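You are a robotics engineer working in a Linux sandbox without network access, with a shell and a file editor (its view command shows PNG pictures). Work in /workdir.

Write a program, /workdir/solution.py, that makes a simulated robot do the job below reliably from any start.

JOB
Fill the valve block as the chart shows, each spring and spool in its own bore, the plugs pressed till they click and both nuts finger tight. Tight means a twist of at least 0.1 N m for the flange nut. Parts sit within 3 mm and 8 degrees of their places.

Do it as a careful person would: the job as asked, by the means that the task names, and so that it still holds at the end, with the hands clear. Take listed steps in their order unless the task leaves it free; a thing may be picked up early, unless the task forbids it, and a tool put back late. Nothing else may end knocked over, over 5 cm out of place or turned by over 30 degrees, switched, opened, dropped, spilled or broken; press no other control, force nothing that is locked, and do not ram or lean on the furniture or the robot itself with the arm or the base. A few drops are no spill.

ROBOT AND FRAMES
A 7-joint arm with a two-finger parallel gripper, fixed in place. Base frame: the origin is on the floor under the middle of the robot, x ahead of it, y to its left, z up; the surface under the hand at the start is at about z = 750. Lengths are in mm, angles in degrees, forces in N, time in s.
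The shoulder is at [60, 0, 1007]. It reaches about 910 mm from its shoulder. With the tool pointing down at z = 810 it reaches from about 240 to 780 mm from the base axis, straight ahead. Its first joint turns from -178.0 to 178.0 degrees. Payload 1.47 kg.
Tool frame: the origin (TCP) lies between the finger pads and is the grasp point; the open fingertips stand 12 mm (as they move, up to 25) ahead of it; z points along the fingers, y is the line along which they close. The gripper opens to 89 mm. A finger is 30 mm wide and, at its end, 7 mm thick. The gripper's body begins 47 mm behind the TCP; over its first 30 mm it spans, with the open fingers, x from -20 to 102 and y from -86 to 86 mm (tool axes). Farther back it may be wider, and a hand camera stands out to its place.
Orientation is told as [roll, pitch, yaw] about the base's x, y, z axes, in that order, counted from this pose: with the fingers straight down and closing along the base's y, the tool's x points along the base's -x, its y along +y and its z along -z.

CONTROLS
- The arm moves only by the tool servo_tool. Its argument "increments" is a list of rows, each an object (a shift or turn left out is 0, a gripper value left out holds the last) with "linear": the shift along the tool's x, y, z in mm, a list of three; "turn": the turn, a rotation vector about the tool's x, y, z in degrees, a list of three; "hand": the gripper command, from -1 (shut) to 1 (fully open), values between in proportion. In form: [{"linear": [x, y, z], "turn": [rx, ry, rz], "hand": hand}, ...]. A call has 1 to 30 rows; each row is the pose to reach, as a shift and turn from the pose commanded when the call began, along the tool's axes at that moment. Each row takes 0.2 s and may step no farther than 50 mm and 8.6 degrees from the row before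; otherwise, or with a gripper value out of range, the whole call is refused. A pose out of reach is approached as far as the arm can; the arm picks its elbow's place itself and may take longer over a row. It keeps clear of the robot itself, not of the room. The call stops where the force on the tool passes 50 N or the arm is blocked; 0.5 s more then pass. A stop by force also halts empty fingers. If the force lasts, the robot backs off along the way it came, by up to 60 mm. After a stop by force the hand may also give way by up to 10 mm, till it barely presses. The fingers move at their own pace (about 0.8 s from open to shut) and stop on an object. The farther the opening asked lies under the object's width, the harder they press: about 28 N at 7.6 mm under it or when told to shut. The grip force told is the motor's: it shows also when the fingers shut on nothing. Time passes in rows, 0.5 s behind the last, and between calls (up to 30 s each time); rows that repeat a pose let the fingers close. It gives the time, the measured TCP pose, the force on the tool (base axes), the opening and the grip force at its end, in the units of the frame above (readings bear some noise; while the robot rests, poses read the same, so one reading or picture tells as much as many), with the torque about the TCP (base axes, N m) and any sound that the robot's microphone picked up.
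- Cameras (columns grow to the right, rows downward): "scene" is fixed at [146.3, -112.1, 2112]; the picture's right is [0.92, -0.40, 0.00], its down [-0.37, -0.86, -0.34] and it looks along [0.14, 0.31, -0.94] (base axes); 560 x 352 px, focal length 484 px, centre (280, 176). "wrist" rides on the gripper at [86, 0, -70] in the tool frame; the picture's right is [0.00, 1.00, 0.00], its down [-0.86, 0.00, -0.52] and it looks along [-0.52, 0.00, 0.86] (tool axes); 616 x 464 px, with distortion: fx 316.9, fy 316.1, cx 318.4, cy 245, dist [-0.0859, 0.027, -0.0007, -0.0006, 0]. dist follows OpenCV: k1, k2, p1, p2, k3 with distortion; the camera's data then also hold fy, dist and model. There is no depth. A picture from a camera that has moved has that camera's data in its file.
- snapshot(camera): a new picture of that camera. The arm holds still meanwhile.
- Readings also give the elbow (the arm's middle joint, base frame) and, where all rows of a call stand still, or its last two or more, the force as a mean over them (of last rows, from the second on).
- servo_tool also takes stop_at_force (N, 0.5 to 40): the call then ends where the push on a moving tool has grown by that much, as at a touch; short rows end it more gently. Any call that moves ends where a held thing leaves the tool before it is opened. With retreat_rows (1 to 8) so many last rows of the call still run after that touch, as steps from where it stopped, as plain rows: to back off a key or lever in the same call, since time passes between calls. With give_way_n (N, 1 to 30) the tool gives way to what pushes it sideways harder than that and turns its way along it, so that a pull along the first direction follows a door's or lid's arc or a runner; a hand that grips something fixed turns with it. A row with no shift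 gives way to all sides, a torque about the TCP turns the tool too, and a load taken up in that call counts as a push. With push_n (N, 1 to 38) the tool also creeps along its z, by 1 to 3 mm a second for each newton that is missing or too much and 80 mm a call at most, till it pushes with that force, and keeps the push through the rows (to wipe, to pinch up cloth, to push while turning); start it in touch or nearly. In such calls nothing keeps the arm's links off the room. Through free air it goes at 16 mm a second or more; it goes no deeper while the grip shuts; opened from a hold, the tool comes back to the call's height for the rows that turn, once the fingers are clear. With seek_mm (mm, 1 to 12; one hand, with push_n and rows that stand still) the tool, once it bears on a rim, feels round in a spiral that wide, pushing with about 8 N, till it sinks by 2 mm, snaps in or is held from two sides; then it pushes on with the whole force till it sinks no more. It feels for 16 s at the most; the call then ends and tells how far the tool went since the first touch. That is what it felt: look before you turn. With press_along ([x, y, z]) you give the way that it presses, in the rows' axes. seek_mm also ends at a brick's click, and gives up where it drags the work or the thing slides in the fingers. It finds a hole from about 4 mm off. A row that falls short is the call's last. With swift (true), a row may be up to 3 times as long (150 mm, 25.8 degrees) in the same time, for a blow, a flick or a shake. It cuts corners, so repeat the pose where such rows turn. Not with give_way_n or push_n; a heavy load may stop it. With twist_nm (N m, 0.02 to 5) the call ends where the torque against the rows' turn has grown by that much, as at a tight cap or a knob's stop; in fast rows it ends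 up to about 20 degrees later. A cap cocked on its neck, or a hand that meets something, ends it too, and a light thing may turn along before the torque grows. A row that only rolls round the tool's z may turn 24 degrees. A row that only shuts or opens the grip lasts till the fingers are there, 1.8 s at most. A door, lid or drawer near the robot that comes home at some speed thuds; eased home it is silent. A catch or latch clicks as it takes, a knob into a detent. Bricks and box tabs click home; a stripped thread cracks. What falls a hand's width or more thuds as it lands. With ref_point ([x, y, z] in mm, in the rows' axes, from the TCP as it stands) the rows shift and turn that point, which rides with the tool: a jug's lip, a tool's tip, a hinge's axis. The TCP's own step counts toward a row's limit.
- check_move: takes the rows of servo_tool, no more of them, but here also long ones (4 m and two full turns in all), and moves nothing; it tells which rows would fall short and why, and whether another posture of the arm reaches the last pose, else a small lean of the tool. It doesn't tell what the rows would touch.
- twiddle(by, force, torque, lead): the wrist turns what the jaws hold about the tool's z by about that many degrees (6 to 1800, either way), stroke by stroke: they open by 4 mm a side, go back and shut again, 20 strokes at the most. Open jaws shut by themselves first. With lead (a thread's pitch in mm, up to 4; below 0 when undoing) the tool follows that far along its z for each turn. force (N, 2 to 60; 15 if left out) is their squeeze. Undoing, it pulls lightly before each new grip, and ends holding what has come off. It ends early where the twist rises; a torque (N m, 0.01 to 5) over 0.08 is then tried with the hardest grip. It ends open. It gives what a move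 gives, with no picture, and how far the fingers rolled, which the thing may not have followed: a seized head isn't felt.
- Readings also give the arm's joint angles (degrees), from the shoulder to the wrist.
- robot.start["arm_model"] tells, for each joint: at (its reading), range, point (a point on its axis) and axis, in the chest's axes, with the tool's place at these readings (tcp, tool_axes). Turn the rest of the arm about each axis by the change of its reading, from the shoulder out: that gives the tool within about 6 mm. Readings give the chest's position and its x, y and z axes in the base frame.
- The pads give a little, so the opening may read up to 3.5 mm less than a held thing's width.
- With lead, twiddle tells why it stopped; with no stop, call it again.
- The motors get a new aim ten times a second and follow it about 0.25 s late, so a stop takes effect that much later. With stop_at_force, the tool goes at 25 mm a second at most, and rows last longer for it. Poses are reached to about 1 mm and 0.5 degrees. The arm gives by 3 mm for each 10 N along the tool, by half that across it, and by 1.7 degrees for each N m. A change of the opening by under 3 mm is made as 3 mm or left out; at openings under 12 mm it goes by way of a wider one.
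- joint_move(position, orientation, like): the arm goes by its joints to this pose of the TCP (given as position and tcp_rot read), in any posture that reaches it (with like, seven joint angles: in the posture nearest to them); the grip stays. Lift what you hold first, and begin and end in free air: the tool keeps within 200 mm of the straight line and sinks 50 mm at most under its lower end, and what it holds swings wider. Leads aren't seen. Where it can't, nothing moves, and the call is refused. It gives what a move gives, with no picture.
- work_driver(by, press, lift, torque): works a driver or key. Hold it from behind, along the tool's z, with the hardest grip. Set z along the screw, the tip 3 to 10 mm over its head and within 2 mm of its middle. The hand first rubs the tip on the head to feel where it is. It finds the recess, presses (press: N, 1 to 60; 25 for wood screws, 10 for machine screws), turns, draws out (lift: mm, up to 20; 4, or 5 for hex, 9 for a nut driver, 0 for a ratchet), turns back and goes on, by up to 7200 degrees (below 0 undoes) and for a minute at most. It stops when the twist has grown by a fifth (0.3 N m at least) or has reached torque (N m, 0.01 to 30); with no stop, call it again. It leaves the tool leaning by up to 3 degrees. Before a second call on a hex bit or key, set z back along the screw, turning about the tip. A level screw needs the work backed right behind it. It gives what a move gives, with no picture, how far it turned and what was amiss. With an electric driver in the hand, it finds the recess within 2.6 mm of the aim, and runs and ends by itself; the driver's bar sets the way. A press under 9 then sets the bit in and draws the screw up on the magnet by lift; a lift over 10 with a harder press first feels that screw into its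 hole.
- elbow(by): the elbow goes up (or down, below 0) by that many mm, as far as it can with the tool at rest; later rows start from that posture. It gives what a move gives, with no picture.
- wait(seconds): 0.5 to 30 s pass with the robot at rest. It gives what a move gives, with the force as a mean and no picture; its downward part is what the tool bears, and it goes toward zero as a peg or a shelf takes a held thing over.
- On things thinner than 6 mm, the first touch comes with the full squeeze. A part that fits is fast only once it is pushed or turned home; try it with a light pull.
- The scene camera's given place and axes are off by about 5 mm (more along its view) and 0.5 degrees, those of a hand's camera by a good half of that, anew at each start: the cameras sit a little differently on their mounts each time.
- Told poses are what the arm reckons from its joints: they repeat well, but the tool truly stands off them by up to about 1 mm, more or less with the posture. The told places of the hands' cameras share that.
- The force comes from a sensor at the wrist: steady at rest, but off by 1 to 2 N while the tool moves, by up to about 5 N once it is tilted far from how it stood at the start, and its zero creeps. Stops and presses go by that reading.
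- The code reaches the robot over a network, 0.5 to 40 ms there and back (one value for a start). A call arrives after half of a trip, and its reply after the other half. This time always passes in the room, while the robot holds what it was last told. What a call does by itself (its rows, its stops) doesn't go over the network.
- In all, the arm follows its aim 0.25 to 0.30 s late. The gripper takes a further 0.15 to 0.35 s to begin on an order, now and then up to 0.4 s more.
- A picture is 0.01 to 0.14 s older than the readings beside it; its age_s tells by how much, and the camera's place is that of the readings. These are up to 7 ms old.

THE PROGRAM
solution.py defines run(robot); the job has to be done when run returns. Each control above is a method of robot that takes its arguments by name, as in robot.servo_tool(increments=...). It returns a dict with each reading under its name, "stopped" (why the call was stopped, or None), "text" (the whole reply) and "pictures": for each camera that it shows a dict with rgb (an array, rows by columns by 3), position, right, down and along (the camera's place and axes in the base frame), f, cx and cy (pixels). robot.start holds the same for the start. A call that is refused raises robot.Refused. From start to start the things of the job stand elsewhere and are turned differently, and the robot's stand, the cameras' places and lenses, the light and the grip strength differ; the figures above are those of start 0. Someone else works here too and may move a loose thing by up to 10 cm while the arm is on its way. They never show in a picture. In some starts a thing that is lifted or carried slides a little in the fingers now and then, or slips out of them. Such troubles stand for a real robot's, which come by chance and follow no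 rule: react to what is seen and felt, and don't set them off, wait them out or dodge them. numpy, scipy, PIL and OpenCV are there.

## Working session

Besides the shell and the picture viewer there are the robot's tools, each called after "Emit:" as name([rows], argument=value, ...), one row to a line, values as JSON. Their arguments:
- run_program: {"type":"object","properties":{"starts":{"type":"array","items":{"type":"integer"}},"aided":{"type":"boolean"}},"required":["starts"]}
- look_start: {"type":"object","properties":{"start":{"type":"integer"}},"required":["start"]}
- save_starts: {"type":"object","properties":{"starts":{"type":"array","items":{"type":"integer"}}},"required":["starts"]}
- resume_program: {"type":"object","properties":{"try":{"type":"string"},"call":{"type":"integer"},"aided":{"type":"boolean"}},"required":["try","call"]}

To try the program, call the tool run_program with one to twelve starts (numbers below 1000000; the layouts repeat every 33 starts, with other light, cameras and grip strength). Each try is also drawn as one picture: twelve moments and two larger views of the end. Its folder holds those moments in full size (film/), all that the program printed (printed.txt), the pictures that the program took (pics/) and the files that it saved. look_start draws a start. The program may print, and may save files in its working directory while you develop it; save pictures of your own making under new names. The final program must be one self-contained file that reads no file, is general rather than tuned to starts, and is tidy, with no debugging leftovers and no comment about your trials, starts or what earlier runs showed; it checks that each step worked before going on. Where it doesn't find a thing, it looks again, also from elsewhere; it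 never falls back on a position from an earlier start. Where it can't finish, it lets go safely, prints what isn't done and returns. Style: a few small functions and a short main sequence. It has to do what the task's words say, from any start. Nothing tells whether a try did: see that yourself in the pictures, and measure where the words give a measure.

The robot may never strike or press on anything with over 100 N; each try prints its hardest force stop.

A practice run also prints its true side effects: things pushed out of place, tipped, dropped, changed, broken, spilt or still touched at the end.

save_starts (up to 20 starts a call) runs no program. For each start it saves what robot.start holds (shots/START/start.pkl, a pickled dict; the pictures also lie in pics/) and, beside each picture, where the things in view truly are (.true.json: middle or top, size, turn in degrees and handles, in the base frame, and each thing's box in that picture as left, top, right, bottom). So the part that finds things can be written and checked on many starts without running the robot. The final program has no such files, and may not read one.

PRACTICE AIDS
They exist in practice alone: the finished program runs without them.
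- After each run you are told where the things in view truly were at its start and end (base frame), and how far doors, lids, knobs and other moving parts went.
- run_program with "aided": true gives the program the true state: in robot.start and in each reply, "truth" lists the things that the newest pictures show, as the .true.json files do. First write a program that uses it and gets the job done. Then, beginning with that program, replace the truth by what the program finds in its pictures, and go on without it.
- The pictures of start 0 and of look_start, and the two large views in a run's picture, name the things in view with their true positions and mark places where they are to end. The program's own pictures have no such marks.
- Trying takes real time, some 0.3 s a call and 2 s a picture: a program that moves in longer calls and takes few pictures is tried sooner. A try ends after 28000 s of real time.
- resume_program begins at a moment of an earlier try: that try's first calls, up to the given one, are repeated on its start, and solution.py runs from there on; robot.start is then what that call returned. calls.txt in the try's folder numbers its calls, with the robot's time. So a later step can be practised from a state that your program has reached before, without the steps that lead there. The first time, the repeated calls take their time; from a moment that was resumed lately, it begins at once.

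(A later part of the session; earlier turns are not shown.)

View /workdir/runs/049_start214/film.png

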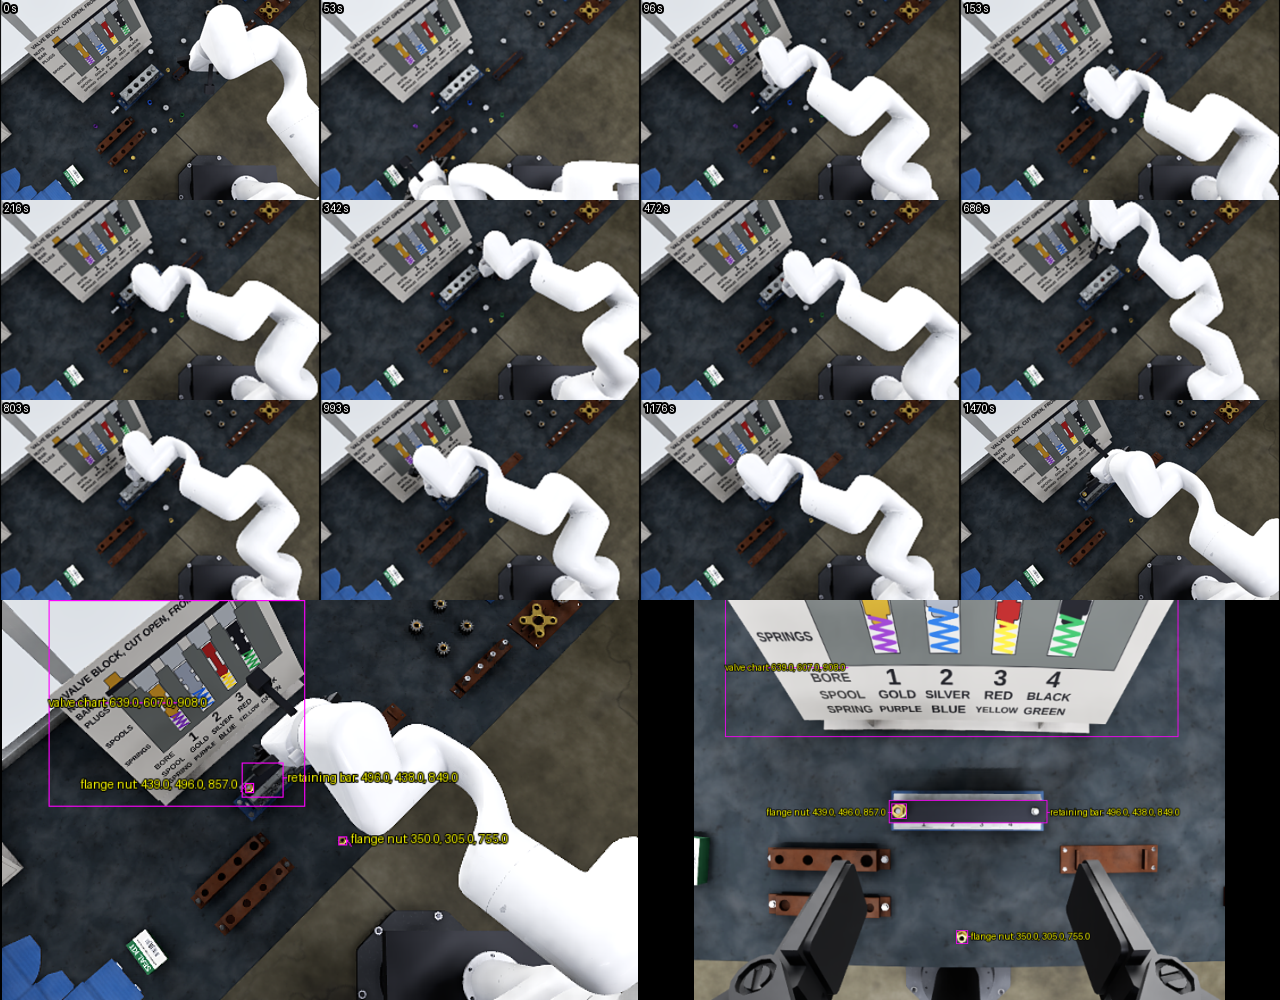

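```bash
cd /workdir && ls runs/049_start214/pics | tail -40 | tr '\n' ' '; python - <<'E'
import cv2,numpy as np,glob
fs=sorted(glob.glob('runs/049_start214/pics/*_wrist.png'))[-14:]
ims=[]
for f in fs[:12]:
    im=cv2.imread(f); cv2.putText(im,f.split('/')[-1],(5,20),0,0.7,(0,255,255),2); ims.append(cv2.resize(im,None,fx=.7,fy=.7))
cv2.imwrite('m.png',np.vstack([np.hstack(ims[i:i+4]) for i in (0,4,8)]))
E
```

```text
515_wrist.json 515_wrist.png 543_wrist.json 543_wrist.png 547_wrist.json 547_wrist.png 551_wrist.json 551_wrist.png 578_wrist.json 578_wrist.png 582_wrist.json 582_wrist.png 586_wrist.json 586_wrist.png 608_wrist.json 608_wrist.png 612_wrist.json 612_wrist.png 618_wrist.json 618_wrist.png 623_wrist.json 623_wrist.png 627_wrist.json 627_wrist.png 646_wrist.json 646_wrist.png 650_wrist.json 650_wrist.png 664_wrist.json 664_wrist.png 668_wrist.json 668_wrist.png 681_wrist.json 681_wrist.png 686_wrist.json 686_wrist.png 699_wrist.json 699_wrist.png 703_wrist.json 703_wrist.png 
```

View /workdir/m.png

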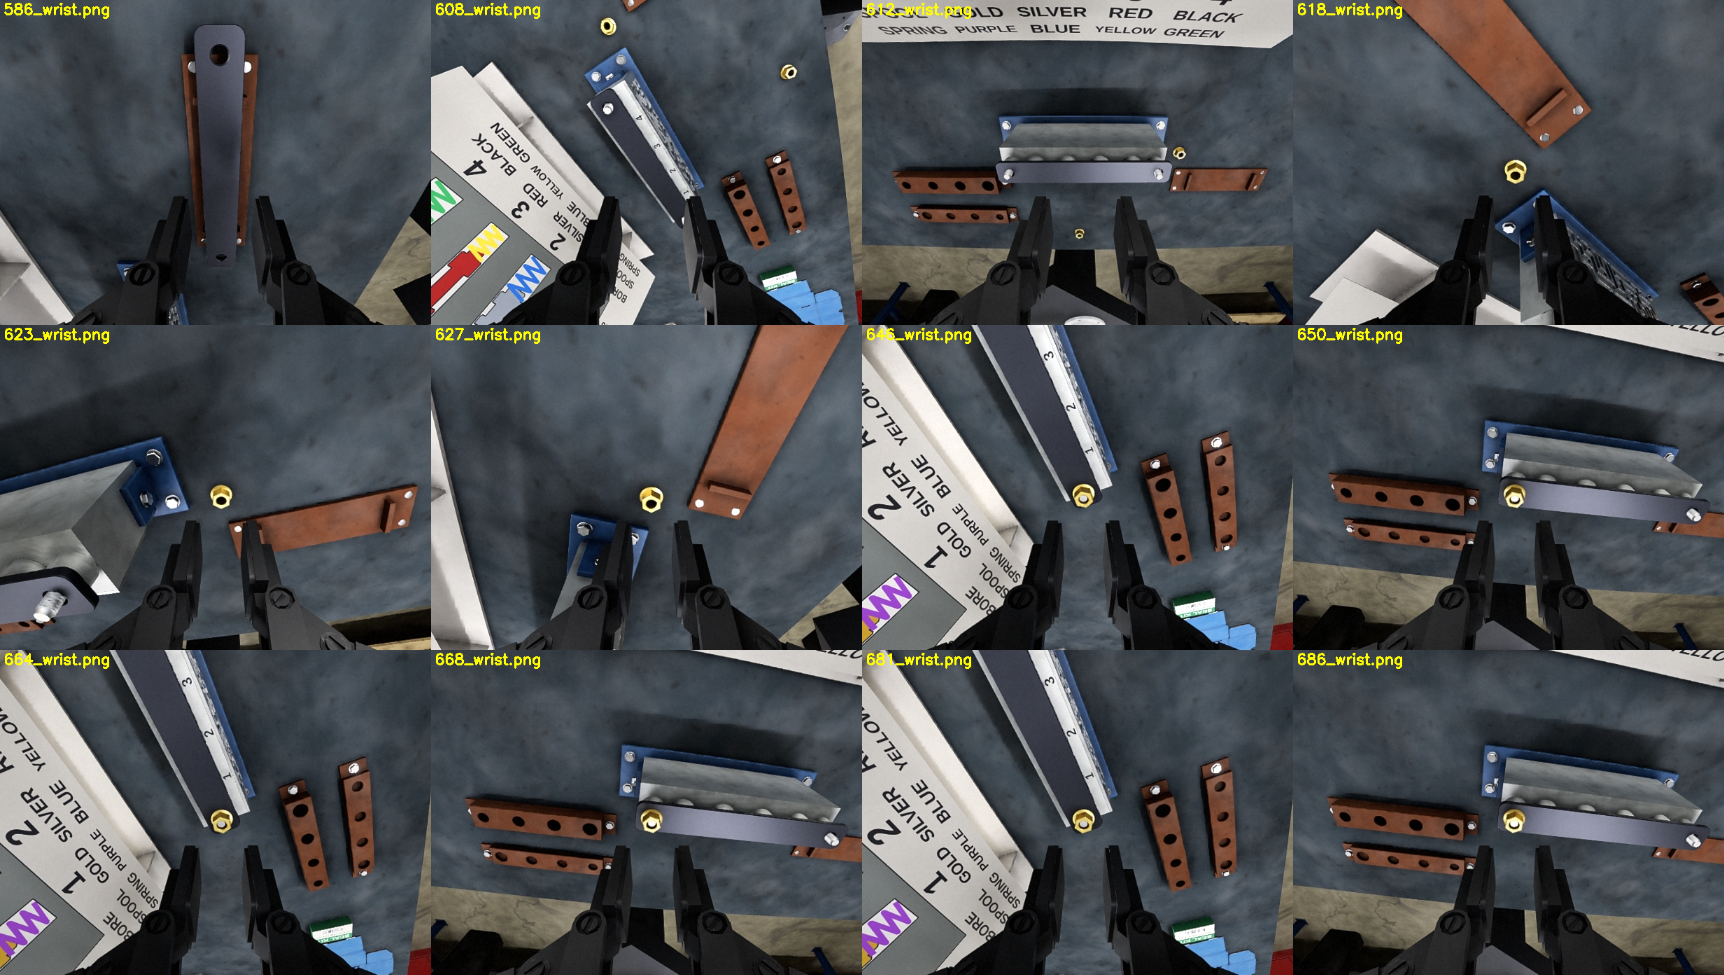

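```bash
cd /workdir; ls src; wc -l src/*; cat src/e_*.py 2>/dev/null | head -400
```

```text
a_geom.py
a_hand.py
a_view.py
b_block.py
c_arm.py
d_parts.py
e_bench.py
f_find.py
g_plan.py
h_cell.py
h_handle.py
h_job.py
  109 src/a_geom.py
   37 src/a_hand.py
  115 src/a_view.py
   72 src/b_block.py
  162 src/c_arm.py
  133 src/d_parts.py
   92 src/e_bench.py
  175 src/f_find.py
  223 src/g_plan.py
  165 src/h_cell.py
  125 src/h_handle.py
  225 src/h_job.py
 1633 total


# ---------------------------------------------------------------- the bench as a map of heights

# The station's boxes and its neighbours' charts in the block's frame: middle, half size and height.
FIXTURES = [(0, 0, 118, 31, 6), (0, 0, *BLOCK_HALF, BLOCK_HEIGHT), (0, 0, 98, 16, 38),
            (-220, -75, 100, 16, 4), (-220, -75, 84, 16, 20), (-220, -150, 100, 16, 4), (-220, -150, 84, 16, 10),
            (225, -75, 80, 22.5, 3), (165, -75, 3, 18, 12), (285, -75, 3, 18, 12),
            (-640, 360, 85, 120, 320), (630, 290, 85, 190, 320)]
# Its bolt heads, pillars and studs: middle, radius and height.
POSTS = ([(x, y, 6, 11) for x in (-106, 106) for y in (-21, 21)] + [(x, 0, 5, 32) for x in (-98, 98)]
         + [(x, y, 5, 8) for x in (-312, -128) for y in (-75, -150)]
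         + [(x, 0, 11, BLOCK_HEIGHT + PILLAR_HEIGHT) for x in STUD_X]
         + [(x, 0, 4, BLOCK_HEIGHT + STUD_HEIGHT) for x in STUD_X])
BENCH_FRONT, STATION_HALF = -250.0, 445.0
MAP_X, MAP_Y = np.arange(-700.0, 700.0), np.arange(-320.0, 480.0)


def disc(radius):
    return cv2.getStructuringElement(cv2.MORPH_ELLIPSE, (2 * radius + 1, 2 * radius + 1))


class Relief:
    """The height of the highest thing over each square millimetre round the block."""

    def __init__(self, block, heights=None):
        self.block = block
        self.heights = np.full((len(MAP_Y), len(MAP_X)), TABLE_Z, np.float32) if heights is None else heights

    def cells(self, points):
        return np.rint(self.block.into(points)[..., :2] - [MAP_X[0], MAP_Y[0]]).astype(np.int32)

    def under(self, points):
        cells = self.cells(points)
        return self.heights[cells[..., 1].clip(0, len(MAP_Y) - 1), cells[..., 0].clip(0, len(MAP_X) - 1)]

    def headroom(self, points):
        return np.min(points[..., 2] - self.under(points), -1)

    def plus(self, solids):
        """This relief with convex solids added, each given by its corners."""
        heights = self.heights.copy()
        for corners in solids:
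            top = cv2.fillConvexPoly(np.zeros_like(heights), cv2.convexHull(self.cells(corners)), corners[:, 2].max())
            np.maximum(heights, top, out=heights)
        return Relief(self.block, heights)

    @lru_cache(8)
    def widened(self, by):
        return Relief(self.block, cv2.dilate(self.heights, disc(by)))

    def hides(self, points, eye):
        sight = points[:, None] + np.geomspace(6.0, 120.0, 14)[:, None] * unit(eye - points)[:, None]
        return self.headroom(sight) < -2.0


def station_relief(block):
    foot = block.shifted(UP * (TABLE_Z - block.at[2]))
    boxes = [grid((x - dx, x + dx), (y - dy, y + dy), [h]) for x, y, dx, dy, h in FIXTURES]
    posts = [r * RING + [x, y, h] for x, y, r, h in POSTS]
    return Relief(block).plus([foot.out(corners) for corners in boxes + posts])


def mosaic(views, block, images, height):
    """The least that any view's image shows over each cell of the map, at a height over the bench."""
    points = plane(block, MAP_X[::2], MAP_Y[::2], height - BLOCK_HEIGHT)
    layers = [np.where(view.sample(view.clear, points) > 0.99, view.sample(image, points), np.inf)
              for view, image in zip(views, images)]
    return np.nan_to_num(np.min(layers, 0), posinf=0.0).astype(np.float32)


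def chart_solids(views, block):
    """The chart's stand and leaning board, found by the bright strip along its front."""
    bright = mosaic(views, block, [cv2.morphologyEx(v.rgb.min(2), cv2.MORPH_CLOSE, disc(6)) for v in views], 3.0)
    x, y = np.meshgrid(np.arange(-240, 241, 2.0), np.arange(-30, 31, 2.0))
    strip = ((abs(x) < 210) & (y > 0)).astype(np.float32)
    score, angle, middle = match_pattern(bright, strip, np.arange(-40.0, 40.0))
    if score < 0.7:
        raise Trouble("the chart's stand was not found")
    front = Pose(block.out([*(2.0 * middle + [MAP_X[0], MAP_Y[0]]), -BLOCK_HEIGHT]), block.axes @ turn(UP * angle))
    return [front.out(grid((-213, 213), (y - 3, 200), [min(62 + 1.73 * y, 318)])) for y in range(0, 156, 5)]


def clutter_solids(views, known):
    """Generous prisms round whatever else stands on the bench and is wider than a part."""
    odd = [cv2.morphologyEx(v.colours["vivid"] + v.colours["white"], cv2.MORPH_CLOSE, disc(3)) for v in views]
    spots = cv2.resize(mosaic(views, known.block, odd, 12.0), known.heights.shape[::-1]) > 0.4
    spots &= (known.widened(10).heights == TABLE_Z) & (MAP_Y > BENCH_FRONT + 15)[:, None]
    spots = cv2.morphologyEx(spots.astype(np.uint8), cv2.MORPH_OPEN, np.ones((27, 27)))
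    lines = cv2.findContours(cv2.dilate(spots, disc(5)), cv2.RETR_EXTERNAL, cv2.CHAIN_APPROX_SIMPLE)[0]
    corners = [line[:, 0] + [MAP_X[0], MAP_Y[0]] for line in lines]
    return [known.block.out(np.c_[xy, np.full(len(xy), 45.0 - BLOCK_HEIGHT)]) for xy in corners]
```

```bash
cd /workdir && cat devrun.py; cat src/g_*.py
```

```text
# ================= dev tracing
import pickle,time,functools,traceback
LOG=open('log.txt','w')
np.set_printoptions(precision=2,suppress=True,linewidth=200)
D={'n':0,'depth':0,'truth':[],'cell':None,'calls':0,'t':0}
def log(*a): print(' '*D['depth']+' '.join(map(str,a)),file=LOG,flush=True)
def save(v,name,**kw):
    d={k:x for k,x in v.__dict__.items() if k not in('edges','colours','clear')}
    pickle.dump(d|{'camera':v.camera.__dict__,'tool':v.tool.__dict__}|kw,open(name+'.pkl','wb'))
SKIP=('time','position','tcp_rot','wrist_force','wrist_torque','finger_gap','grasp_force','joint angles','stopped','text','truth','pictures','elbow','chest position','chest axes',"joints allow a turn about the tool's z of",'stops so far','mean force')
def bf(p): return D['cell'].block.into(p).round(1) if D['cell'] else np.round(p,1)
def terr(p):
    c=[t for t in D['truth'] if t['name']==p.kind.name]
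    if not c: return ''
    t=min(c,key=lambda t:np.linalg.norm(t['centre']-p.pose.at))
    return f" err{(p.pose.at-np.r_[t['centre'][:2],np.mean(t['foot_top_z'])]).round(1)}t{t['tilt']}"
def fmt(x):
    if isinstance(x,Part): return f"<{x.kind.name} {bf(x.pose.at)} ax{x.axis[2]:.2f} s{x.score:.2f}{terr(x)}>"
    if isinstance(x,Move):
        t=tilt_of(x.grip);b=bearing(D['cell'].block.axes[:,0])
        return f"<move c{x.cost:.1f} lean {lean_for(x.part,t,x.pick_side):.0f}/{lean_for(x.goal,t,x.place_side):.0f} side {wrap(x.pick_side-b):.0f}/{wrap(x.place_side-b):.0f} grip {x.grip.at[0]:.0f},{x.grip.at[2]-24.7:.0f} goal {bf(x.goal.pose.at)}>"
    if isinstance(x,Pose): return f"P{bf(x.at)}"
    if isinstance(x,(Round,Slab)): return x.name
    if isinstance(x,(list,tuple)): return '['+' '.join(fmt(y) for y in x)+']'
    if isinstance(x,(Cell,View,Relief,Arm)): return ''
    if isinstance(x,float): return f'{x:.2f}'
    return str(x)
def trace(f,args=True):
    @functools.wraps(f)
    def g(*a,**k):
        if a and isinstance(a[0],Cell) and hasattr(a[0],'block'): D['cell']=a[0]
        if args: log(f"{f.__name__}({' '.join(fmt(x) for x in a)[:150]}) call {D['calls']} t{D['t']:.0f}")
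        D['depth']+=1
        try: r=f(*a,**k)
        except Trouble as e: log('TROUBLE',e);raise
        finally: D['depth']-=1
        if r is not None or not args: log(f"{f.__name__} ->",fmt(r))
        return r
    return g
class Spy:
    def __init__(s,r): s.r=r;s.start=r.start;s.Refused=r.Refused
    def __getattr__(s,name):
        def call(**k):
            r=getattr(s.r,name)(**k);D['calls']+=1;D['t']=r.get('time',D['t'])
            if r.get('truth') and name=='snapshot': D['truth']=r['truth']
            extra={a:b for a,b in r.items() if a not in SKIP and not a.startswith('stopped')}
            if name=='check_move':
                if 'every row' not in r['text']: log('check_move',r['text'][:200])
            elif name not in('snapshot','wait') and (r['stopped'] or extra or 'out of reach' in r['text'] or name!='servo_tool' or 'push_n' in k):
                log('.',name,{a:b for a,b in k.items() if a not in('increments','press_along','position','orientation','like')},bf(np.array(r['position'])),r['wrist_force'],r['wrist_torque'],'gap',r['finger_gap'],(r['stopped'] or '')[:110],extra or '',r['joint angles'] if 'reach' in r['text'] or name in('elbow','joint_move') else '')
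                pass
            return r
        return call
_look=Arm.look
def look(arm):
    v=_look(arm);c=D['cell'];D['n']+=1
    h=c.held if c else None
    save(v,'v%03d'%D['n'],truth=D['truth'],held=h and (h.kind.name,h.pose.__dict__),block=c and c.block.__dict__)
    s=''
    if h:
        ts=[t for t in D['truth'] if t['name']==h.kind.name]
        if ts:
            q=min((arm.pose.into(np.r_[t['centre'][:2],np.mean(t['foot_top_z'])]) for t in ts),key=np.linalg.norm)
            s=f"held off {(q-h.pose.at).round(1)} tilt {[t['tilt'] for t in ts]} gap {arm.gap}"
    log('look',D['n'],s,'j',np.round(arm.reading['joint angles']).astype(int)[[2,4,5,6]])
    return v
Arm.look=look
def inblock(cell,x):
    if D['truth']:
        log('in block:',[(t['name'][:9],bf(np.array(t['centre']))[:2].tolist(),t['foot_top_z'][0],t['tilt']) for t in D['truth'] if t['name'] in NAMES and t['centre'][2]>765 and abs(bf(np.array(t['centre']))[1])<22 and abs(bf(np.array(t['centre']))[0]-x)<15])
_bc=bore_colour
def bore_colour(cell,view,x,radii):
    r=_bc(cell,view,x,radii);inblock(cell,x);log('colour',[round(float(q),3) for q in r]);return r
_sh=seen_height
def seen_height(cell,kind,x):
    r=_sh(cell,kind,x);inblock(cell,x);return r
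_mb=Cell.calibrate
def mb(c):
    o=c.block;_mb(c);log('measure',o.into(c.block.at),rotvec(o.axes.T@c.block.axes)[2].round(2),c.arm.height_error,c.arm.mount_error)
Cell.calibrate=mb
NAMES={k.name for k in SPRINGS+SPOOLS+(PLUG,NUT,BAR)}
for n in TRACE_ARGS.split():
    if n in globals(): globals()[n]=trace(globals()[n])
for n in TRACE_RES.split():
    if n in globals(): globals()[n]=trace(globals()[n],False)
Cell.lower=trace(Cell.lower,False)
_survey=Cell.survey
def survey(c,*a):
    D['cell']=c;log('survey',c.arm.mount_error,c.block.at);D['depth']+=1
    try: _survey(c,*a)
    finally: D['depth']-=1
    for p in c.loose: log('  ',fmt(p))
    pickle.dump((c.block.__dict__,c.fixed.heights.astype(np.float16)),open('map.pkl','wb'))
Cell.survey=survey
_run=run
def run(robot):
    t0=time.time()
    try: _run(Spy(robot))
    except Exception: log(traceback.format_exc());print('CRASH')
    finally: log('end',D['t'],time.time()-t0)


# ---------------------------------------------------------------- planning grips, looks and ways

MOST_LEAN = 56.0
BERTH = 10


@dataclass
class Move:
    """A way to take a part to a goal: its pose in the tool's frame, and the camera's side at either end."""
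    part: Part
    goal: Part
    grip: Pose
    pick_side: float
    place_side: float
    cost: float


def sides(part):
    """The bearings that the camera may have while the jaws close level across the part."""
    if part.kind is not BAR and abs(part.axis[2]) < 0.99:
        return bearing(part.axis) + np.array([0.0, 180.0])
    return bearing(part.pose.axes[:, 0]) + np.arange(0.0, 360.0, 180.0 if isinstance(part.kind, Slab) else 15.0)


def tilt_of(grip):
    """The angle of a held part's axis, from straight back toward the camera."""
    return np.degrees(np.arctan2(grip.axes[0, 2], -grip.axes[2, 2]))


def lean_for(part, tilt, side):
    return wrap(tilt - np.degrees(np.arctan2(part.axis @ heading(side), part.axis[2])))


def hand_at(part, grip, side):
    """The tool pose that has the part in this grip, the camera near this side."""
    side = min(sides(part), key=lambda other: abs(wrap(other - side)))
    axes = tool_axes(side, lean_for(part, tilt_of(grip), side))
    return Pose(part.pose.at - axes @ grip.at, axes)


@lru_cache
def grips(kind, tilt):
    """The part's axes in the tool frame, the places of its middle at which the pads hold it, and their costs."""
    axes, tip = turn([0.0, -tilt, 0.0]) @ TOOL_DOWN, tip_ahead(kind.width)

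    def on_pads(points, rim):
        return (abs(points[..., 0]) < PAD_HALF - 1.5 - rim) & (points[..., 2] < tip - rim) & (points[..., 2] > tip - 26)

    middles = grid(np.arange(-30.0, 31.0, 2.0), [0.0], tip + np.arange(-24.0, 22.0))
    lands = np.concatenate([np.arange(a + 0.25, b, 0.5) for a, b, r in kind.sections if 2 * r == kind.width])
    line = middles[:, None] + np.outer(lands, axes[:, 2])
    touch = on_pads(line, 0.0)
    contact = touch.sum(1) * 0.5
    aside = abs(np.sum(line[..., 0] * touch, 1)) / np.maximum(touch.sum(1), 1)
    skin = np.vstack(kind.solids)
    fouled = on_pads(middles[:, None] + skin[abs(skin[:, 1]) > kind.width / 2 + 0.3] @ axes.T, -0.9).any(1)
    good = (contact >= min(6.0, 0.55 * kind.length)) & ~fouled
    costs = 0.25 * np.maximum(min(12.0, len(lands) * 0.5 - 2.0) - contact, 0.0) + 0.05 * aside + 0.02 * middles[:, 2]
    shifts = np.arange(-72.0, 73.0, 24.0) if kind is BAR else np.zeros(1)
    return (axes, np.vstack([middles[good] + shift * axes[:, 0] for shift in shifts]),
            np.hstack([costs[good] - 0.02 * middles[:, 2].min() + 0.05 * abs(shift) for shift in shifts]))


def lean_cost(lean):
    return 0.035 * abs(lean) + 0.01 * max(-lean, 0.0) if abs(lean) < MOST_LEAN else np.inf


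def hand_costs(part, tilt, middles, relief):
    """For each grip, the least cost of having the hand round the part, and the camera's side for that."""
    table = np.full((len(sides(part)), len(middles)), np.inf)
    for row, side in zip(table, sides(part)):
        lean = lean_for(part, tilt, side)
        axes = tool_axes(side, lean)
        roll = roll_share(Pose(part.pose.at, axes))
        if abs(lean) < MOST_LEAN and roll < 1.0:
            at = part.pose.at - middles @ axes.T
            span = np.maximum(stretch(at, axes), stretch(at + 10.0 * UP, axes))
            row[:] = lean_cost(lean) + 0.5 * roll ** 2 + np.interp(span, [600, 630, FULL_STRETCH], [0, 0.5, 2], right=np.inf)
            offsets, index = np.unique(np.rint((at - part.pose.at) @ heading(side)), return_inverse=True)
            hands = (part.pose.at + np.outer(offsets, heading(side)))[:, None] + hand_points(part.kind.width + PLAY) @ axes.T
            for berth, cost in ((1, np.inf), (3, 1.5), (7, 0.4)):
                room = relief.widened(berth).headroom(hands)[index] + at[:, 2] - part.pose.at[2]
                row += np.where(room < 1.8, cost, 0.0)
    return table.min(0), sides(part)[table.argmin(0)]


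def plan_move(part, goal, relief, square=False):
    """The cheapest move of a part to a goal, or None. A square grip has the part on the tool's own axis."""
    def least(tilt):
        return sum(min(lean_cost(lean_for(end, tilt, side)) for side in sides(end)) for end in (part, goal))

    move = Move(part, goal, None, 0.0, 0.0, np.inf)
    for tilt in sorted([0.0] if square else np.arange(-180.0, 180.0, 7.5), key=least):
        if least(tilt) >= move.cost:
            break
        axes, middles, costs = grips(part.kind, tilt)
        pick, pick_sides = hand_costs(part, tilt, middles, relief)
        place, place_sides = hand_costs(goal, tilt, middles, relief)
        costs = costs + pick + place + np.where(square & (middles[:, 0] != 0.0), np.inf, 0.0)
        i = costs.argmin()
        if costs[i] < move.cost:
            move = Move(part, goal, Pose(middles[i], axes), pick_sides[i], place_sides[i], costs[i])
    return move if move.grip else None


def first_move(part, goals, relief, square=False):
    """The move to the first of the goals that has one, or None. A lying spring may go in either way up."""
    parts = [part]
    if part.kind in SPRINGS and abs(part.axis[2]) < 0.99:
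        parts.append(Part(part.kind, Pose(part.pose.at, part.pose.axes * [1, -1, -1])))
    for goal in goals:
        moves = list(filter(None, (plan_move(each, goal, relief, square) for each in parts)))
        if moves:
            return min(moves, key=lambda move: move.cost)
    return None


def spare_spot(relief):
    """A free and handy spot of the bench."""
    spots = plane(relief.block, np.arange(-360.0, 361.0, 10.0), np.arange(-190.0, -50.0, 10.0), -BLOCK_HEIGHT).reshape(-1, 3)
    free = cv2.distanceTransform((relief.heights == TABLE_Z).astype(np.uint8), cv2.DIST_L2, 3)
    room = np.minimum(free[tuple(relief.cells(spots).T[::-1])], 65.0)
    return spots[np.argmax(room - 0.1 * abs(np.linalg.norm((spots - SHOULDER)[:, :2], axis=1) - 500.0))]


def spare_places(kind, relief, pitch):
    """The part at a spare spot, tipped so far from upright; a squat one may also be let go a little above it."""
    if kind is BAR:
        return [resting(kind, relief.block.out([225.0, -75.0, 0.0]), relief.block.axes, relief).shifted(9.0 * UP)]
    at, drops = spare_spot(relief), (0.0, 5.0, 10.0, 15.0) if kind.length < kind.width else (0.0,)
    yaws = bearing(SHOULDER - at) + np.array([0.0, 90.0, -90.0] if pitch % 180 else [90.0])
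    return [resting(kind, at, turn(UP * yaw) @ turn([0.0, pitch, 0.0]), relief).shifted(drop * UP)
            for drop in drops for yaw in yaws]


def ways_aside(part):
    """Shapes that stand in for a part that is to be moved, each with the angle from upright at which it is set down.
    A toppled part may be held by its widest rim, end to end or a little askew."""
    kind, rim = part.kind, 2 * part.kind.sections[:, 2].max()
    if rim > kind.width and part.axis[2] < 0.99:
        part = Part(Round(kind.name, kind.colour, ((kind.length, rim),)), part.pose)
    for pitch in (0,) if kind is BAR else (0, 20, 90) if kind.length < kind.width else (0, 90):
        yield part, pitch
    if abs(part.axis[2]) < 0.3:
        across = Pose(part.pose.at, turn(UP * (bearing(part.axis) + 90.0)))
        yield Part(Slab(kind.name, kind.colour, rim, kind.length, rim), across), 0
        for skew in (-10.0, 10.0):
            yield Part(part.kind, part.pose.turned(UP * skew)), 90
    if kind is not BAR:
        yield part, 180


def plan_aside(part, relief):
    """A move that takes a part to a spare place, as nearly upright as can be, or None."""
    moves = (first_move(shape, spare_places(shape.kind, relief, pitch), relief) for shape, pitch in ways_aside(part))
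    return next(filter(None, moves), None)


def boxed(part, axes):
    """The box round a part that has these axes."""
    corners = part.points @ axes
    span, width, length = np.ptp(corners, axis=0)
    middle = axes @ (corners.min(0) + corners.max(0)) / 2
    return Part(Slab(part.kind.name, part.kind.colour, length, width, span), Pose(middle, axes))


def plan_askew(part, relief):
    """A move to a spare place with the jaws at any angle to a small part, if need be at the pads' very edge; or None."""
    boxes = [boxed(part, relief.block.axes @ turn(UP * yaw)) for yaw in range(0, 180, 15) if part.kind is not BAR]
    for shifts in ((0.0,), (-1.5, 1.5)):
        moves = [first_move(box.shifted(shift * box.pose.axes[:, 0]), spare_places(box.kind, relief, 0), relief)
                 for box in boxes for shift in shifts]
        if any(moves):
            return min(filter(None, moves), key=lambda move: move.cost)
    return None


def plan_looks(part, relief, gap):
    """Two tool poses from which the camera sees a part close up, well apart and unhidden; none if there is no room."""
    options = []
    nearest = 240.0 if part.kind is BAR else 175.0
    for farther, slant, side in grid((0, 50, 110, 180), (CAMERA_SLANT, 12.0, -10.0), range(-120, 121, 30)):
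        pose = camera_pose(part.pose.at, nearest + farther, bearing(part.pose.at - SHOULDER) + side, slant)
        if can_reach(pose) and relief.widened(BERTH).headroom(pose.out(hand_points(gap))) > BERTH + 2:
            eye = pose.out(CAMERA_AT)
            cost = 0.01 * (farther - slant) + 0.002 * abs(side) + 3.0 * relief.hides(part.points, eye).mean()
            options.append((cost, unit(eye - part.pose.at), pose))
    pairs = itertools.combinations_with_replacement(options, 2)
    pair = min(pairs, default=(), key=lambda two: two[0][0] + two[1][0]
               + 0.05 * max(45.0 - np.linalg.norm(swing(two[0][1], two[1][1])), 0.0))
    return [pose for _, _, pose in pair]


def room_lacking(pose, shape, relief):
    """How much higher a tool pose has to be for points of the tool to keep their berth on a way."""
    return BERTH - 2 - relief.widened(BERTH - 2).headroom(pose.out(shape))


def plan_way(start, end, shape, relief):
    """Rows of poses between two sets of polar numbers on which points of the tool keep a berth from everything."""
    for height, radius in grid((0, 900, 950, 1010, 1100), (1000, 560, 420)):
        up, down = (np.r_[q[:2], max(q[2], height), q[3:]] for q in (start, end))
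        corners = [start, up] + [np.r_[min(q[0], radius), q[1:]] for q in (up, down)] + [down, end]
        legs = [(a, b) for a, b in itertools.pairwise(corners) if not np.allclose(a, b)]
        if all(room_lacking(pose, shape, relief) < 0 for a, b in legs for pose in arc(a, b, 3)):
            return [pose for a, b in legs for pose in [drawn_in(from_polar(a))] + arc(a, b)]
    raise Trouble("there is no free way for the hand")


def plan_carry(start, end, shape, relief):
    """A way that is slow and no higher than need be, so that a part that slips falls gently."""
    line = np.linspace(start, end, len(arc(start, end, 3)) + 1)
    line[1:-1, 2] = min(start[2], end[2])
    slopes = 14.0 * abs(np.subtract.outer(*[np.arange(len(line))] * 2))
    for _ in range(4):
        lifts = [max(room_lacking(drawn_in(from_polar(q)), shape, relief) + 1.0, 0.0) for q in line]
        line[:, 2] = np.max(line[:, 2] + lifts - slopes, 1)
        way = arc(start, line[0], 2) + [drawn_in(from_polar(q)) for q in line] + arc(line[-1], end, 2)
        if line[:, 2].max() < 1000.0 and all(room_lacking(pose, shape, relief) < 0 for pose in way):
            return way
    return plan_way(start, end, shape, relief)
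```

```bash
cd /workdir && cat src/c_arm.py src/h_cell.py
```

```text
# ---------------------------------------------------------------- the arm

FULL_STRETCH = 645.0
HOME_RADIUS, HOME_HEIGHT = 360.0, 1100.0


def stretch(at, axes):
    """How far the wrist centre is from the shoulder at these TCP places; endless where the arm is in its own way."""
    flange = at - 247.0 * axes[:, 2] - SHOULDER
    along = flange @ axes[:, 2]
    aside = np.sqrt(np.maximum(np.sum(flange ** 2, -1) - along ** 2, 0.0))
    cramped = (np.linalg.norm(flange[..., :2], axis=-1) < 150.0) | (np.linalg.norm(flange, axis=-1) < 240.0)
    return np.where(cramped, np.inf, np.hypot(along, aside - 76.0))


def roll_share(pose):
    """How much of the last joint's range a pose may use up."""
    q = to_polar(pose)
    return (abs(q[5]) + 0.7 * abs(q[3])) / 168.0


def can_reach(pose):
    return stretch(pose.at, pose.axes) < FULL_STRETCH and roll_share(pose) < 1.0


def drawn_in(pose):
    """The pose, moved toward the shoulder if it is out of reach."""
    while FULL_STRETCH < stretch(pose.at, pose.axes) < np.inf:
        pose = pose.shifted(-heading(bearing(pose.at - SHOULDER)))
    return pose


class Arm:
    """The robot, moved by absolute tool poses."""

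    def __init__(self, robot):
        self.robot = robot
        self.mount_error, self.cast, self.height_error, self.clicks = np.zeros(7), np.ones(3), 0.0, 0
        self.note(robot.start)

    @property
    def pose(self):
        spin = Rotation.from_euler("xyz", self.reading["tcp_rot"], degrees=True).as_matrix()
        return Pose(self.reading["position"] - self.height_error * UP, spin @ TOOL_DOWN)

    @property
    def gap(self):
        return self.reading["finger_gap"]

    def call(self, control, **arguments):
        try:
            reading = getattr(self.robot, control)(**arguments)
        except self.robot.Refused as refusal:
            raise Trouble(f"a move was refused ({refusal})") from refusal
        self.clicks += ("snap" in str(reading.get("heard"))) - ("pop" in str(reading.get("heard")))
        return reading

    def rows(self, poses):
        rows, last = [], np.zeros(3)
        for pose in poses:
            spin = rotvec(self.aim.axes.T @ pose.axes)
            last = spin - 360.0 * unit(spin) if np.linalg.norm(spin - last) > 180.0 else spin
            rows.append({"linear": self.aim.into(pose.at).tolist(), "turn": last.tolist()})
        return rows

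    def note(self, reading):
        """Takes over the reply of a call after which only the readings tell where the tool is."""
        self.reading = reading
        self.aim, self.doubt = self.pose, 1.0
        return reading

    def follow(self, poses, gap=None, **options):
        """Runs through the poses, one to a row. Tells whether it got to the last."""
        for first in range(0, len(poses), 20):
            rows = self.rows(poses[first:first + 20])
            if gap is not None:
                rows = [dict(row, hand=float(np.clip(2 * gap / OPEN - 1, -1, 1))) for row in rows]
            reading = self.call("servo_tool", increments=rows, **options)
            if reading["stopped"] or "out of reach" in reading["text"]:
                self.note(reading)
                return False
            self.reading, goal = reading, poses[first + len(rows) - 1]
            self.doubt += 0.005 + (0.003 * np.linalg.norm(goal.at - self.aim.at)) ** 2
            trust = self.doubt / (self.doubt + 0.1)
            self.doubt *= 1.0 - trust
            twist = rotvec(self.pose.axes @ goal.axes.T)
            twist *= 1.0 if np.linalg.norm(twist) > 0.7 else 0.3
            self.aim = Pose(goal.at + trust * (self.pose.at - goal.at), turn(twist) @ goal.axes)
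        return True

    def can_follow(self, poses):
        some = poses[::-(len(poses) // 30 + 1)][::-1]
        return "every row is in reach" in self.call("check_move", increments=self.rows(some))["text"]

    @property
    def contorted(self):
        return abs(self.reading["joint angles"][2]) > 75.0 or abs(self.reading["joint angles"][4]) > 120.0

    def raise_elbow(self):
        """Keeps the elbow from creeping sideways, as it does over many turns of the hand."""
        swivel = np.prod(np.sin(np.radians(self.reading["joint angles"][1:3])))
        if abs(swivel) > 0.2 and not self.contorted:
            self.note(self.call("elbow", by=300))

    def unwind(self, roll):
        """Goes by the joints to the plain posture at home, from high up near it, by the first way that is granted."""
        angle = self.polar()[1]
        for rise, turned in grid((0.0, 60.0), (roll, 0.0, 90.0, -90.0)):
            home = from_polar([HOME_RADIUS, angle, HOME_HEIGHT + rise, 0.0, 0.0, turned])
            spin = Rotation.from_matrix(home.axes @ TOOL_DOWN).as_euler("xyz", degrees=True)
            if np.linalg.norm(self.aim.at - home.at) < 120.0:
                with contextlib.suppress(Trouble):
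                    self.note(self.call("joint_move", position=home.at.tolist(), orientation=spin.tolist(),
                                        like=[angle, -20.0, 0.0, 110.0, 0.0, 90.0, -turned]))
                    return

    def polar(self):
        """The aim's polar numbers, the roll counted the way that the last joint is wound."""
        q = to_polar(self.aim)
        wound = self.reading["joint angles"][6]
        if abs(q[5]) > 110.0 and q[5] * wound > 0:
            q[5] -= 360.0 * np.sign(q[5])
        return q

    def grip(self, gap):
        self.follow([self.aim] * 4, gap=gap)

    def press(self, force, roll=0.0, **options):
        """Pushes straight down on what the tool touches, while it rolls by so much about its own axis."""
        rows = [{"turn": [0.0, 0.0, roll * min(row / 6, 1.0)]} for row in range(1, 16)]
        down = (-UP @ self.aim.axes).tolist()
        self.note(self.call("servo_tool", increments=rows, push_n=force, press_along=down, **options))

    def look(self):
        self.reading = self.call("wait", seconds=0.5)
        picture = self.call("snapshot", camera="wrist")["pictures"]["wrist"]
        picture = dict(picture, rgb=balanced(picture["rgb"], self.cast))
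        return View(picture, self.pose, self.gap).remounted(self.mount_error)

    def look_from(self, pose):
        """A picture from a pose that is reached through free air."""
        self.raise_elbow()
        self.follow(arc(self.polar(), to_polar(pose)))
        return self.look()


def arc(start, end, per_row=1):
    """Tool poses, so many to a row, that go round the shoulder between two sets of polar numbers."""
    change = end - start
    length = np.linalg.norm(change[:3] * [1.0, np.radians(max(start[0], end[0])), 1.0])
    spin = abs(change[1] + change[5]) + np.linalg.norm(change[3:5]) + abs(change[1]) * 0.5
    count = (int(max(length / 40.0, spin / 8.0)) + 1) * per_row
    return [drawn_in(from_polar(start + change * t)) for t in np.arange(1, count + 1) / count]


def camera_pose(target, distance, camera_side, slant=0.0):
    """The tool pose whose camera sees the target from this far, slanting in from its side."""
    axes = tool_axes(camera_side, CAMERA_SLANT - slant)
    along = turn([0.0, -CAMERA_SLANT, 0.0]) @ UP
    return Pose(target - axes @ (CAMERA_AT + distance * along), axes)


# ---------------------------------------------------------------- the work place

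# The spots of the bench, in the block's frame, over which the camera takes stock.
STATIONS = np.array([(110, -140), (330, -140), (310, 60), (110, 60), (-90, 60), (-300, 60), (-310, -140), (-110, -140)])


def wide_views(arm):
    """Pictures in which to look for the block: the scene camera's, then the hand's from high up."""
    yield View(arm.robot.start["pictures"]["scene"])
    for angle in (30.0, -20.0, 80.0, -70.0):
        yield arm.look_from(camera_pose(SHOULDER * [1, 1, 0] + 500.0 * heading(angle) + TABLE_Z * UP, 480.0, angle))


def find_block(arm):
    """The block's frame. The same pictures tell how the wrist camera sits on its mount and how it tints."""
    radius, angle = arm.polar()[:2]
    arm.follow(arc(arm.polar(), np.array([min(radius, HOME_RADIUS), angle, HOME_HEIGHT, 0.0, 0.0, 0.0])))
    for rough in filter(None, map(spot_block, wide_views(arm))):
        views = [arm.look_from(camera_pose(rough.at, 270.0, bearing(rough.axes[:, 1])))]
        block = spot_block(views[0])
        if block:
            block = fit_block(views, block)[0]
            for side, x in ((0.0, -30.0), (0.0, 70.0), (180.0, 0.0)):
                views.append(arm.look_from(Pose(block.out([x, 0.0, 123.0]), tool_axes(bearing(block.axes[:, 0]) + side))))
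            block, error, share = fit_block(views, block, True, (12, 8, 4, 2, 2))
            if share > 0.6:
                arm.mount_error, arm.cast = error, colour_cast(views)
                return block, [view.remounted(error) for view in views]
    raise Trouble("the valve block was not found")


class Cell:
    """The arm, with what is known of the block, the fixed things round it and the loose parts."""

    def __init__(self, arm):
        self.arm, (self.block, self.block_views) = arm, find_block(arm)
        self.fixed = station_relief(self.block)
        self.wanted = list(PARTS)
        self.loose, self.held, self.move, self.gap = [], None, None, OPEN
        self.surveys, self.mistaken, self.caution = 0, [], 0

    @property
    def back(self):
        """The bearing from the block toward the back of the bench."""
        return bearing(self.block.axes[:, 1])

    def relief(self, without=None):
        return self.fixed.plus([solid for part in self.loose if part is not without for solid in part.solids])

    def around(self, part):
        """The relief in which to plan a grip on a part, wider after the hand has touched something."""
        return self.relief(without=part).widened(self.caution)

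    def shape(self, gap=None):
        """Points on the hand, at its present opening and at another, and on what it holds."""
        hands = [hand_points(g) for g in {self.gap, gap or self.gap}]
        return np.vstack(hands + ([self.held.points] if self.held else []))

    def above(self, pose, least=0.0, shape=None):
        """The lowest pose over this one at which the hand keeps its berth."""
        relief, shape = self.relief().widened(BERTH), self.shape() if shape is None else shape
        poses = (drawn_in(pose.shifted(UP * lift)) for lift in itertools.count(least, 4.0))
        return next(pose for pose in poses if relief.headroom(pose.out(shape)) > BERTH)

    def plumb(self, goal, step, **options):
        """Moves straight up or down to a pose; tells how far over it the tool ended."""
        drop = self.arm.aim.at[2] - goal.at[2]
        heights = np.linspace(drop, 0.0, int(abs(drop) / step) + 2)
        self.arm.follow([drawn_in(goal.shifted(UP * height)) for height in heights], **options)
        return self.arm.pose.at[2] - goal.at[2]

    def lower(self, goal, force=3.0):
        """Feels its way down to a pose, slowly at the end; tells how far over it the tool ended."""
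        near = goal.shifted(UP * min(10.0, self.arm.aim.at[2] - goal.at[2]))
        if self.plumb(near, 5.0, stop_at_force=force) > 1.5:
            return self.arm.pose.at[2] - goal.at[2]
        return self.plumb(goal, 1.5, stop_at_force=force)

    def rise(self, least=0.0, gap=None):
        """Lifts the hand, gently at first, till it keeps its berth at this and another opening."""
        start = self.arm.aim
        lift = self.above(start, least, self.shape(gap)).at[2] - start.at[2]
        heights = [h for h in (2.0, 5.0, 10.0) if h < lift] + list(np.arange(lift, 10.0, -15.0)[::-1])
        if lift > 0:
            self.arm.follow([drawn_in(start.shifted(UP * height)) for height in heights + [lift]])
        self.check_hold()

    def check_hold(self):
        if self.held and self.arm.gap < EMPTY:
            name, self.held = self.held.kind.name, None
            raise Trouble(f"the {name} slipped out of the fingers")

    def way_to(self, goal):
        return (plan_carry if self.held else plan_way)(self.arm.polar(), goal, self.shape(), self.relief())

    def go_home(self):
        self.rise()
        _, angle, _, _, _, roll = self.arm.polar()
        self.arm.follow(self.way_to(np.array([HOME_RADIUS, angle, HOME_HEIGHT, 0.0, 0.0, np.clip(roll, -160, 160)])))
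        self.check_hold()

    def travel(self, goal, gap=None):
        """Sets the opening and goes to a pose by a free way, by way of home if the arm is badly wound."""
        arm = self.arm
        if gap and gap != self.gap:
            self.rise(gap=gap)
            arm.grip(gap)
            self.gap = gap
        for _ in range(3):
            self.rise()
            arm.raise_elbow()
            way = self.way_to(to_polar(goal))
            if (self.held or not arm.contorted) and arm.can_follow(way) and arm.follow(way):
                return self.check_hold()
            self.go_home()
            arm.unwind(to_polar(goal)[5])
        raise Trouble("the hand did not get where it was going")

    def hover(self, pose, least=0.0, gap=None):
        """Goes to a free pose straight over this one."""
        self.travel(self.above(pose, least, hand_points(gap) if gap else None), gap)

    def look_from(self, pose, gap=None):
        self.travel(pose, gap)
        return self.arm.look()

    def look_over(self, pose, least=0.0, gap=None):
        self.hover(pose, least, gap)
        return self.arm.look()

    def feel(self, x, height):
        """Sets the shut fingertips down on the block's middle line; tells how far over a height they ended."""
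        pose = Pose(self.block.out([x, 0.0, height + tip_ahead(SHUT)]), tool_axes(self.back))
        self.hover(pose, 40.0 - height, SHUT)
        return self.lower(pose.shifted(-4.0 * UP)) - 4.0

    def calibrate(self):
        """Refines the block's frame and the camera's mounting close up, and the arm's height by a touch."""
        poses = [Pose(self.block.out([x, 0.0, 60.0]), tool_axes(self.back + side))
                 for side, x in ((-90.0, -40.0), (0.0, -36.0), (0.0, 36.0), (90.0, 40.0))]
        views = [self.look_over(pose) for pose in poses if can_reach(pose)]
        self.block, error, _ = fit_block(self.block_views + views, self.block, True, (4, 2, 2))
        self.arm.mount_error = self.arm.mount_error + error
        error = self.feel(0.0, 0.0)
        if abs(error) > 3.0:
            raise Trouble("the block's top is not where the pictures show it")
        self.arm.height_error = error
        self.arm.note(self.arm.reading)

    def survey(self):
        """Looks over the whole bench, from other spots each time, and takes stock of the loose parts."""
        shift = 40.0 * heading(135.0 * self.surveys)[:2] * (self.surveys > 0)
        spots = self.block.out(np.c_[STATIONS + shift, np.full(len(STATIONS), -BLOCK_HEIGHT)])
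        views = [self.look_over(camera_pose(spot, 330.0, self.back), gap=OPEN) for spot in spots]
        if not self.surveys:
            self.fixed = self.fixed.plus(chart_solids(views, self.block))
            self.fixed = self.fixed.plus(clutter_solids(views, self.fixed))
        bars = list(filter(None, [find_bar(views, self.fixed)])) if BAR in self.wanted else []
        kinds = [kind for kind in self.wanted if kind is not BAR]
        self.loose = bars + find_parts(kinds, views, self.fixed, bars + self.mistaken, self.loose)
        strays = [find_on_block(kind, views, self.fixed) for kind in set(lacking(kinds, self.loose))]
        self.loose += [part for part in strays if part.score > SURE - 0.1]
        self.surveys += 1
```

```bash
cd /workdir && cat src/h_handle.py; grep -n "NUT\b" src/d_parts.py; sed -n 1,75p src/d_parts.py
```

```text
# ---------------------------------------------------------------- taking and setting down

def close_views(cell, part):
    gap = part.kind.width + PLAY
    return [cell.look_from(pose, gap) for pose in plan_looks(part, cell.relief(), gap)]


def look_closely(cell, part):
    """Puts what two close pictures show in the place of a loose part; gives it, or None if it isn't there."""
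    views, seen = close_views(cell, part), None
    cell.loose.remove(part)
    if views and part.kind is BAR:
        seen = refine(part, views, cell.fixed)
        seen = replace(seen, pose=seen.pose.shifted(-UP * np.clip(cell.fixed.headroom(seen.points), -1.0, 1.0)))
    elif views:
        astray = lacking(cell.wanted, [other for other in cell.loose if other.score > SURE])
        rivals = {part.kind} | {kind for kind in astray if kind.colour == part.kind.colour and kind is not BAR}
        fits = [fit_part(kind, part.pose.at, views, cell.fixed, pitches)
                for kind in rivals for pitches in (UPRIGHT, TOPPLED, LEANING)]
        seen = max(fits, key=lambda fit: fit.score + 0.08 * (fit.kind is part.kind))
        seen = doubted(settled(refine(seen, views, cell.fixed, (0.3,)), views, cell.fixed), cell.fixed)
    if seen and seen.kind is part.kind and seen.score > (0.5 if seen.axis[2] > 0.99 else 0.41):
        cell.loose.insert(0, seen)
        return seen
    return None


def locate(cell, kind):
    """A loose part of this kind, freshly seen. The bench is searched anew if none is where it was."""
    for searches in range(4):
        if searches:
            cell.survey()
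        for part in [part for part in cell.loose if part.kind is kind]:
            if seen := look_closely(cell, part):
                return seen
            if searches:
                cell.mistaken.append(part)
    cell.mistaken.clear()
    raise Trouble(f"the {kind.name} was not found")


def take(cell, part, move):
    """Picks a loose part up as planned, after a last look from just above it."""
    arm, kind, shape = cell.arm, move.part.kind, move.part
    view = cell.look_over(hand_at(shape, move.grip, move.pick_side), 45.0, kind.width + PLAY)
    if cell.fixed.hides(part.points, view.camera.at).mean() < 0.3:
        seen = nudged(part, [view], cell.fixed)
        if seen.score < 0.6 * LIKELY:
            raise Trouble(f"the {kind.name} is no longer where it was")
        shape = shape.shifted(seen.pose.at - part.pose.at)
    if cell.lower(hand_at(shape, move.grip, move.pick_side), 4.0) > 2.0:
        cell.caution += 3
        raise Trouble(f"the hand met something on its way down to the {kind.name}")
    cell.caution = 0
    arm.grip(0.0)
    if not min(kind.width, part.kind.width) - 3.0 < arm.gap < kind.width + 2.2:
        cell.gap = max(cell.gap, min(round(arm.gap) + PLAY, OPEN))
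        if arm.gap < EMPTY and part.score < SURE:
            cell.loose.remove(part)
            cell.mistaken.append(part)
        raise Trouble(f"the fingers missed the {kind.name}")
    cell.loose.remove(part)
    cell.held, cell.move = Part(kind, Pose(arm.pose.into(shape.pose.at) * [1, 0, 1], move.grip.axes)), move
    cell.rise()


def let_go(cell):
    """Opens the fingers a little and lifts them clear."""
    cell.arm.grip(cell.gap)
    cell.held = None
    cell.rise(40.0)


def set_down(cell, goal, side):
    pose = hand_at(goal, cell.held.pose, side)
    cell.hover(pose)
    cell.lower(pose.shifted(-1.0 * UP))
    cell.loose.append(goal)
    let_go(cell)


def free_hand(cell):
    """Empties the hand: what it holds goes back to where it was taken, or else straight down."""
    with contextlib.suppress(Trouble):
        if cell.held:
            set_down(cell, cell.move.part, cell.move.pick_side)
    if cell.held:
        cell.lower(cell.arm.aim.shifted(-UP * cell.relief().headroom(cell.arm.aim.out(cell.shape()))))
    let_go(cell)


def moves_aside(cell, part):
    """Things to move, with their plans: a part, then its neighbours, and at last the part gripped askew."""
    distances = {other: np.linalg.norm(other.pose.at - part.pose.at) for other in cell.loose}
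    for other in sorted((other for other in distances if distances[other] < 60.0), key=distances.get):
        if seen := (part if other is part else look_closely(cell, other)):
            yield seen, plan_aside(seen, cell.around(seen))
    yield part, plan_askew(part, cell.around(part))


def move_aside(cell, part):
    """Takes a part to a free spot of the bench, upright if that can be done; or else a neighbour that is in the way."""
    for other, move in moves_aside(cell, part):
        if move:
            take(cell, other, move)
            return set_down(cell, move.goal, move.place_side)
    cell.caution = 0
    raise Trouble(f"there is no way to take hold of the {part.kind.name}")


def bring(cell, goals):
    """Fetches a part and holds it over the first of the goals that it can be taken to; gives the tool's pose there."""
    kind = goals[0].kind
    for _ in range(4):
        part = locate(cell, kind)
        move = first_move(part, goals, cell.around(part), square=kind in (NUT, BAR))
        if move:
            take(cell, part, move)
            pose = hand_at(move.goal, cell.held.pose, move.place_side)
            cell.hover(pose)
            return pose
        move_aside(cell, part)
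    raise Trouble(f"there is no way to bring the {kind.name} to its place")
96:NUT = Round("flange nut", "yellow", ((2, 17), (9, 13.6)), 7.5)
98:PARTS = (*SPRINGS, *SPOOLS, *[PLUG] * len(BORE_X), BAR, *[NUT] * len(STUD_X))


# ---------------------------------------------------------------- the parts

RING = heading(np.arange(0.0, 360.0, 15.0))


@dataclass(frozen=True)
class Round:
    """A kind of turned part: the length and diameter of each step, from its lower end up."""
    name: str
    colour: str
    steps: tuple
    hole: float = 0.0

    @cached_property
    def sections(self):
        """Each step's lower end, upper end and radius, counted from the part's middle."""
        lengths, diameters = np.array(self.steps, float).T
        ends = np.cumsum(lengths) - lengths.sum() / 2
        return np.c_[ends - lengths, ends, diameters / 2]

    @property
    def length(self):
        return 2 * self.sections[-1, 1]

    @property
    def width(self):
        """The diameter by which it is held."""
        return self.steps[-1][1]

    @cached_property
    def solids(self):
        return [np.vstack([r * RING + low * UP, r * RING + high * UP]) for low, high, r in self.sections]

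    def contains(self, points):
        radius = np.interp(points[..., 2], self.sections[:, :2].ravel(), self.sections[:, 2].repeat(2), 0, 0)
        return np.hypot(points[..., 0], points[..., 1]) < radius - 0.1

    def edges(self, eye):
        """Points on its rims and flanks as an eye sees them, and the piece of edge that each stands for."""
        side, around = unit(np.cross(UP, eye + 1e-6)), np.cross(UP, RING) * 2 * np.pi / len(RING)
        rims = [(z, r) for low, high, r in self.sections for z in (low, high)]
        rims += [(z, self.hole / 2) for z in (-self.length / 2, self.length / 2) if self.hole]
        points, pieces = [r * RING + z * UP for z, r in rims], [r * around for z, r in rims]
        for (low, high, r), sign in itertools.product(self.sections, (-1, 1)):
            ticks = np.linspace(low, high, 2 * int((high - low) / 2.5) + 3)[1::2]
            points.append(sign * r * side + np.outer(ticks, UP))
            pieces.append(np.tile(UP * (high - low) / len(ticks), (len(ticks), 1)))
        return np.vstack(points), np.vstack(pieces)


@dataclass(frozen=True)
class Slab:
    """A kind of square part: its length counts upward, its span along its x, and it is held by its width."""
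    name: str
    colour: str
    length: float
    width: float
    span: float
    hole: float = 0.0

    @cached_property
    def sections(self):
        return np.array([[-self.length, self.length, self.width]]) / 2

    @cached_property
    def solids(self):
        return [grid(np.linspace(-0.5, 0.5, 25), (-0.5, 0.5), (-0.5, 0.5)) * [self.span, self.width, self.length]]

    def contains(self, points):
        return np.all(abs(points) < self.solids[0].max(0) - 0.1, -1)

    def edges(self, eye):
        edges = [((x, y, 0), (4, 0, 0)) for x in range(-88, 89, 8) for y in (-self.width / 2, self.width / 2)]
```

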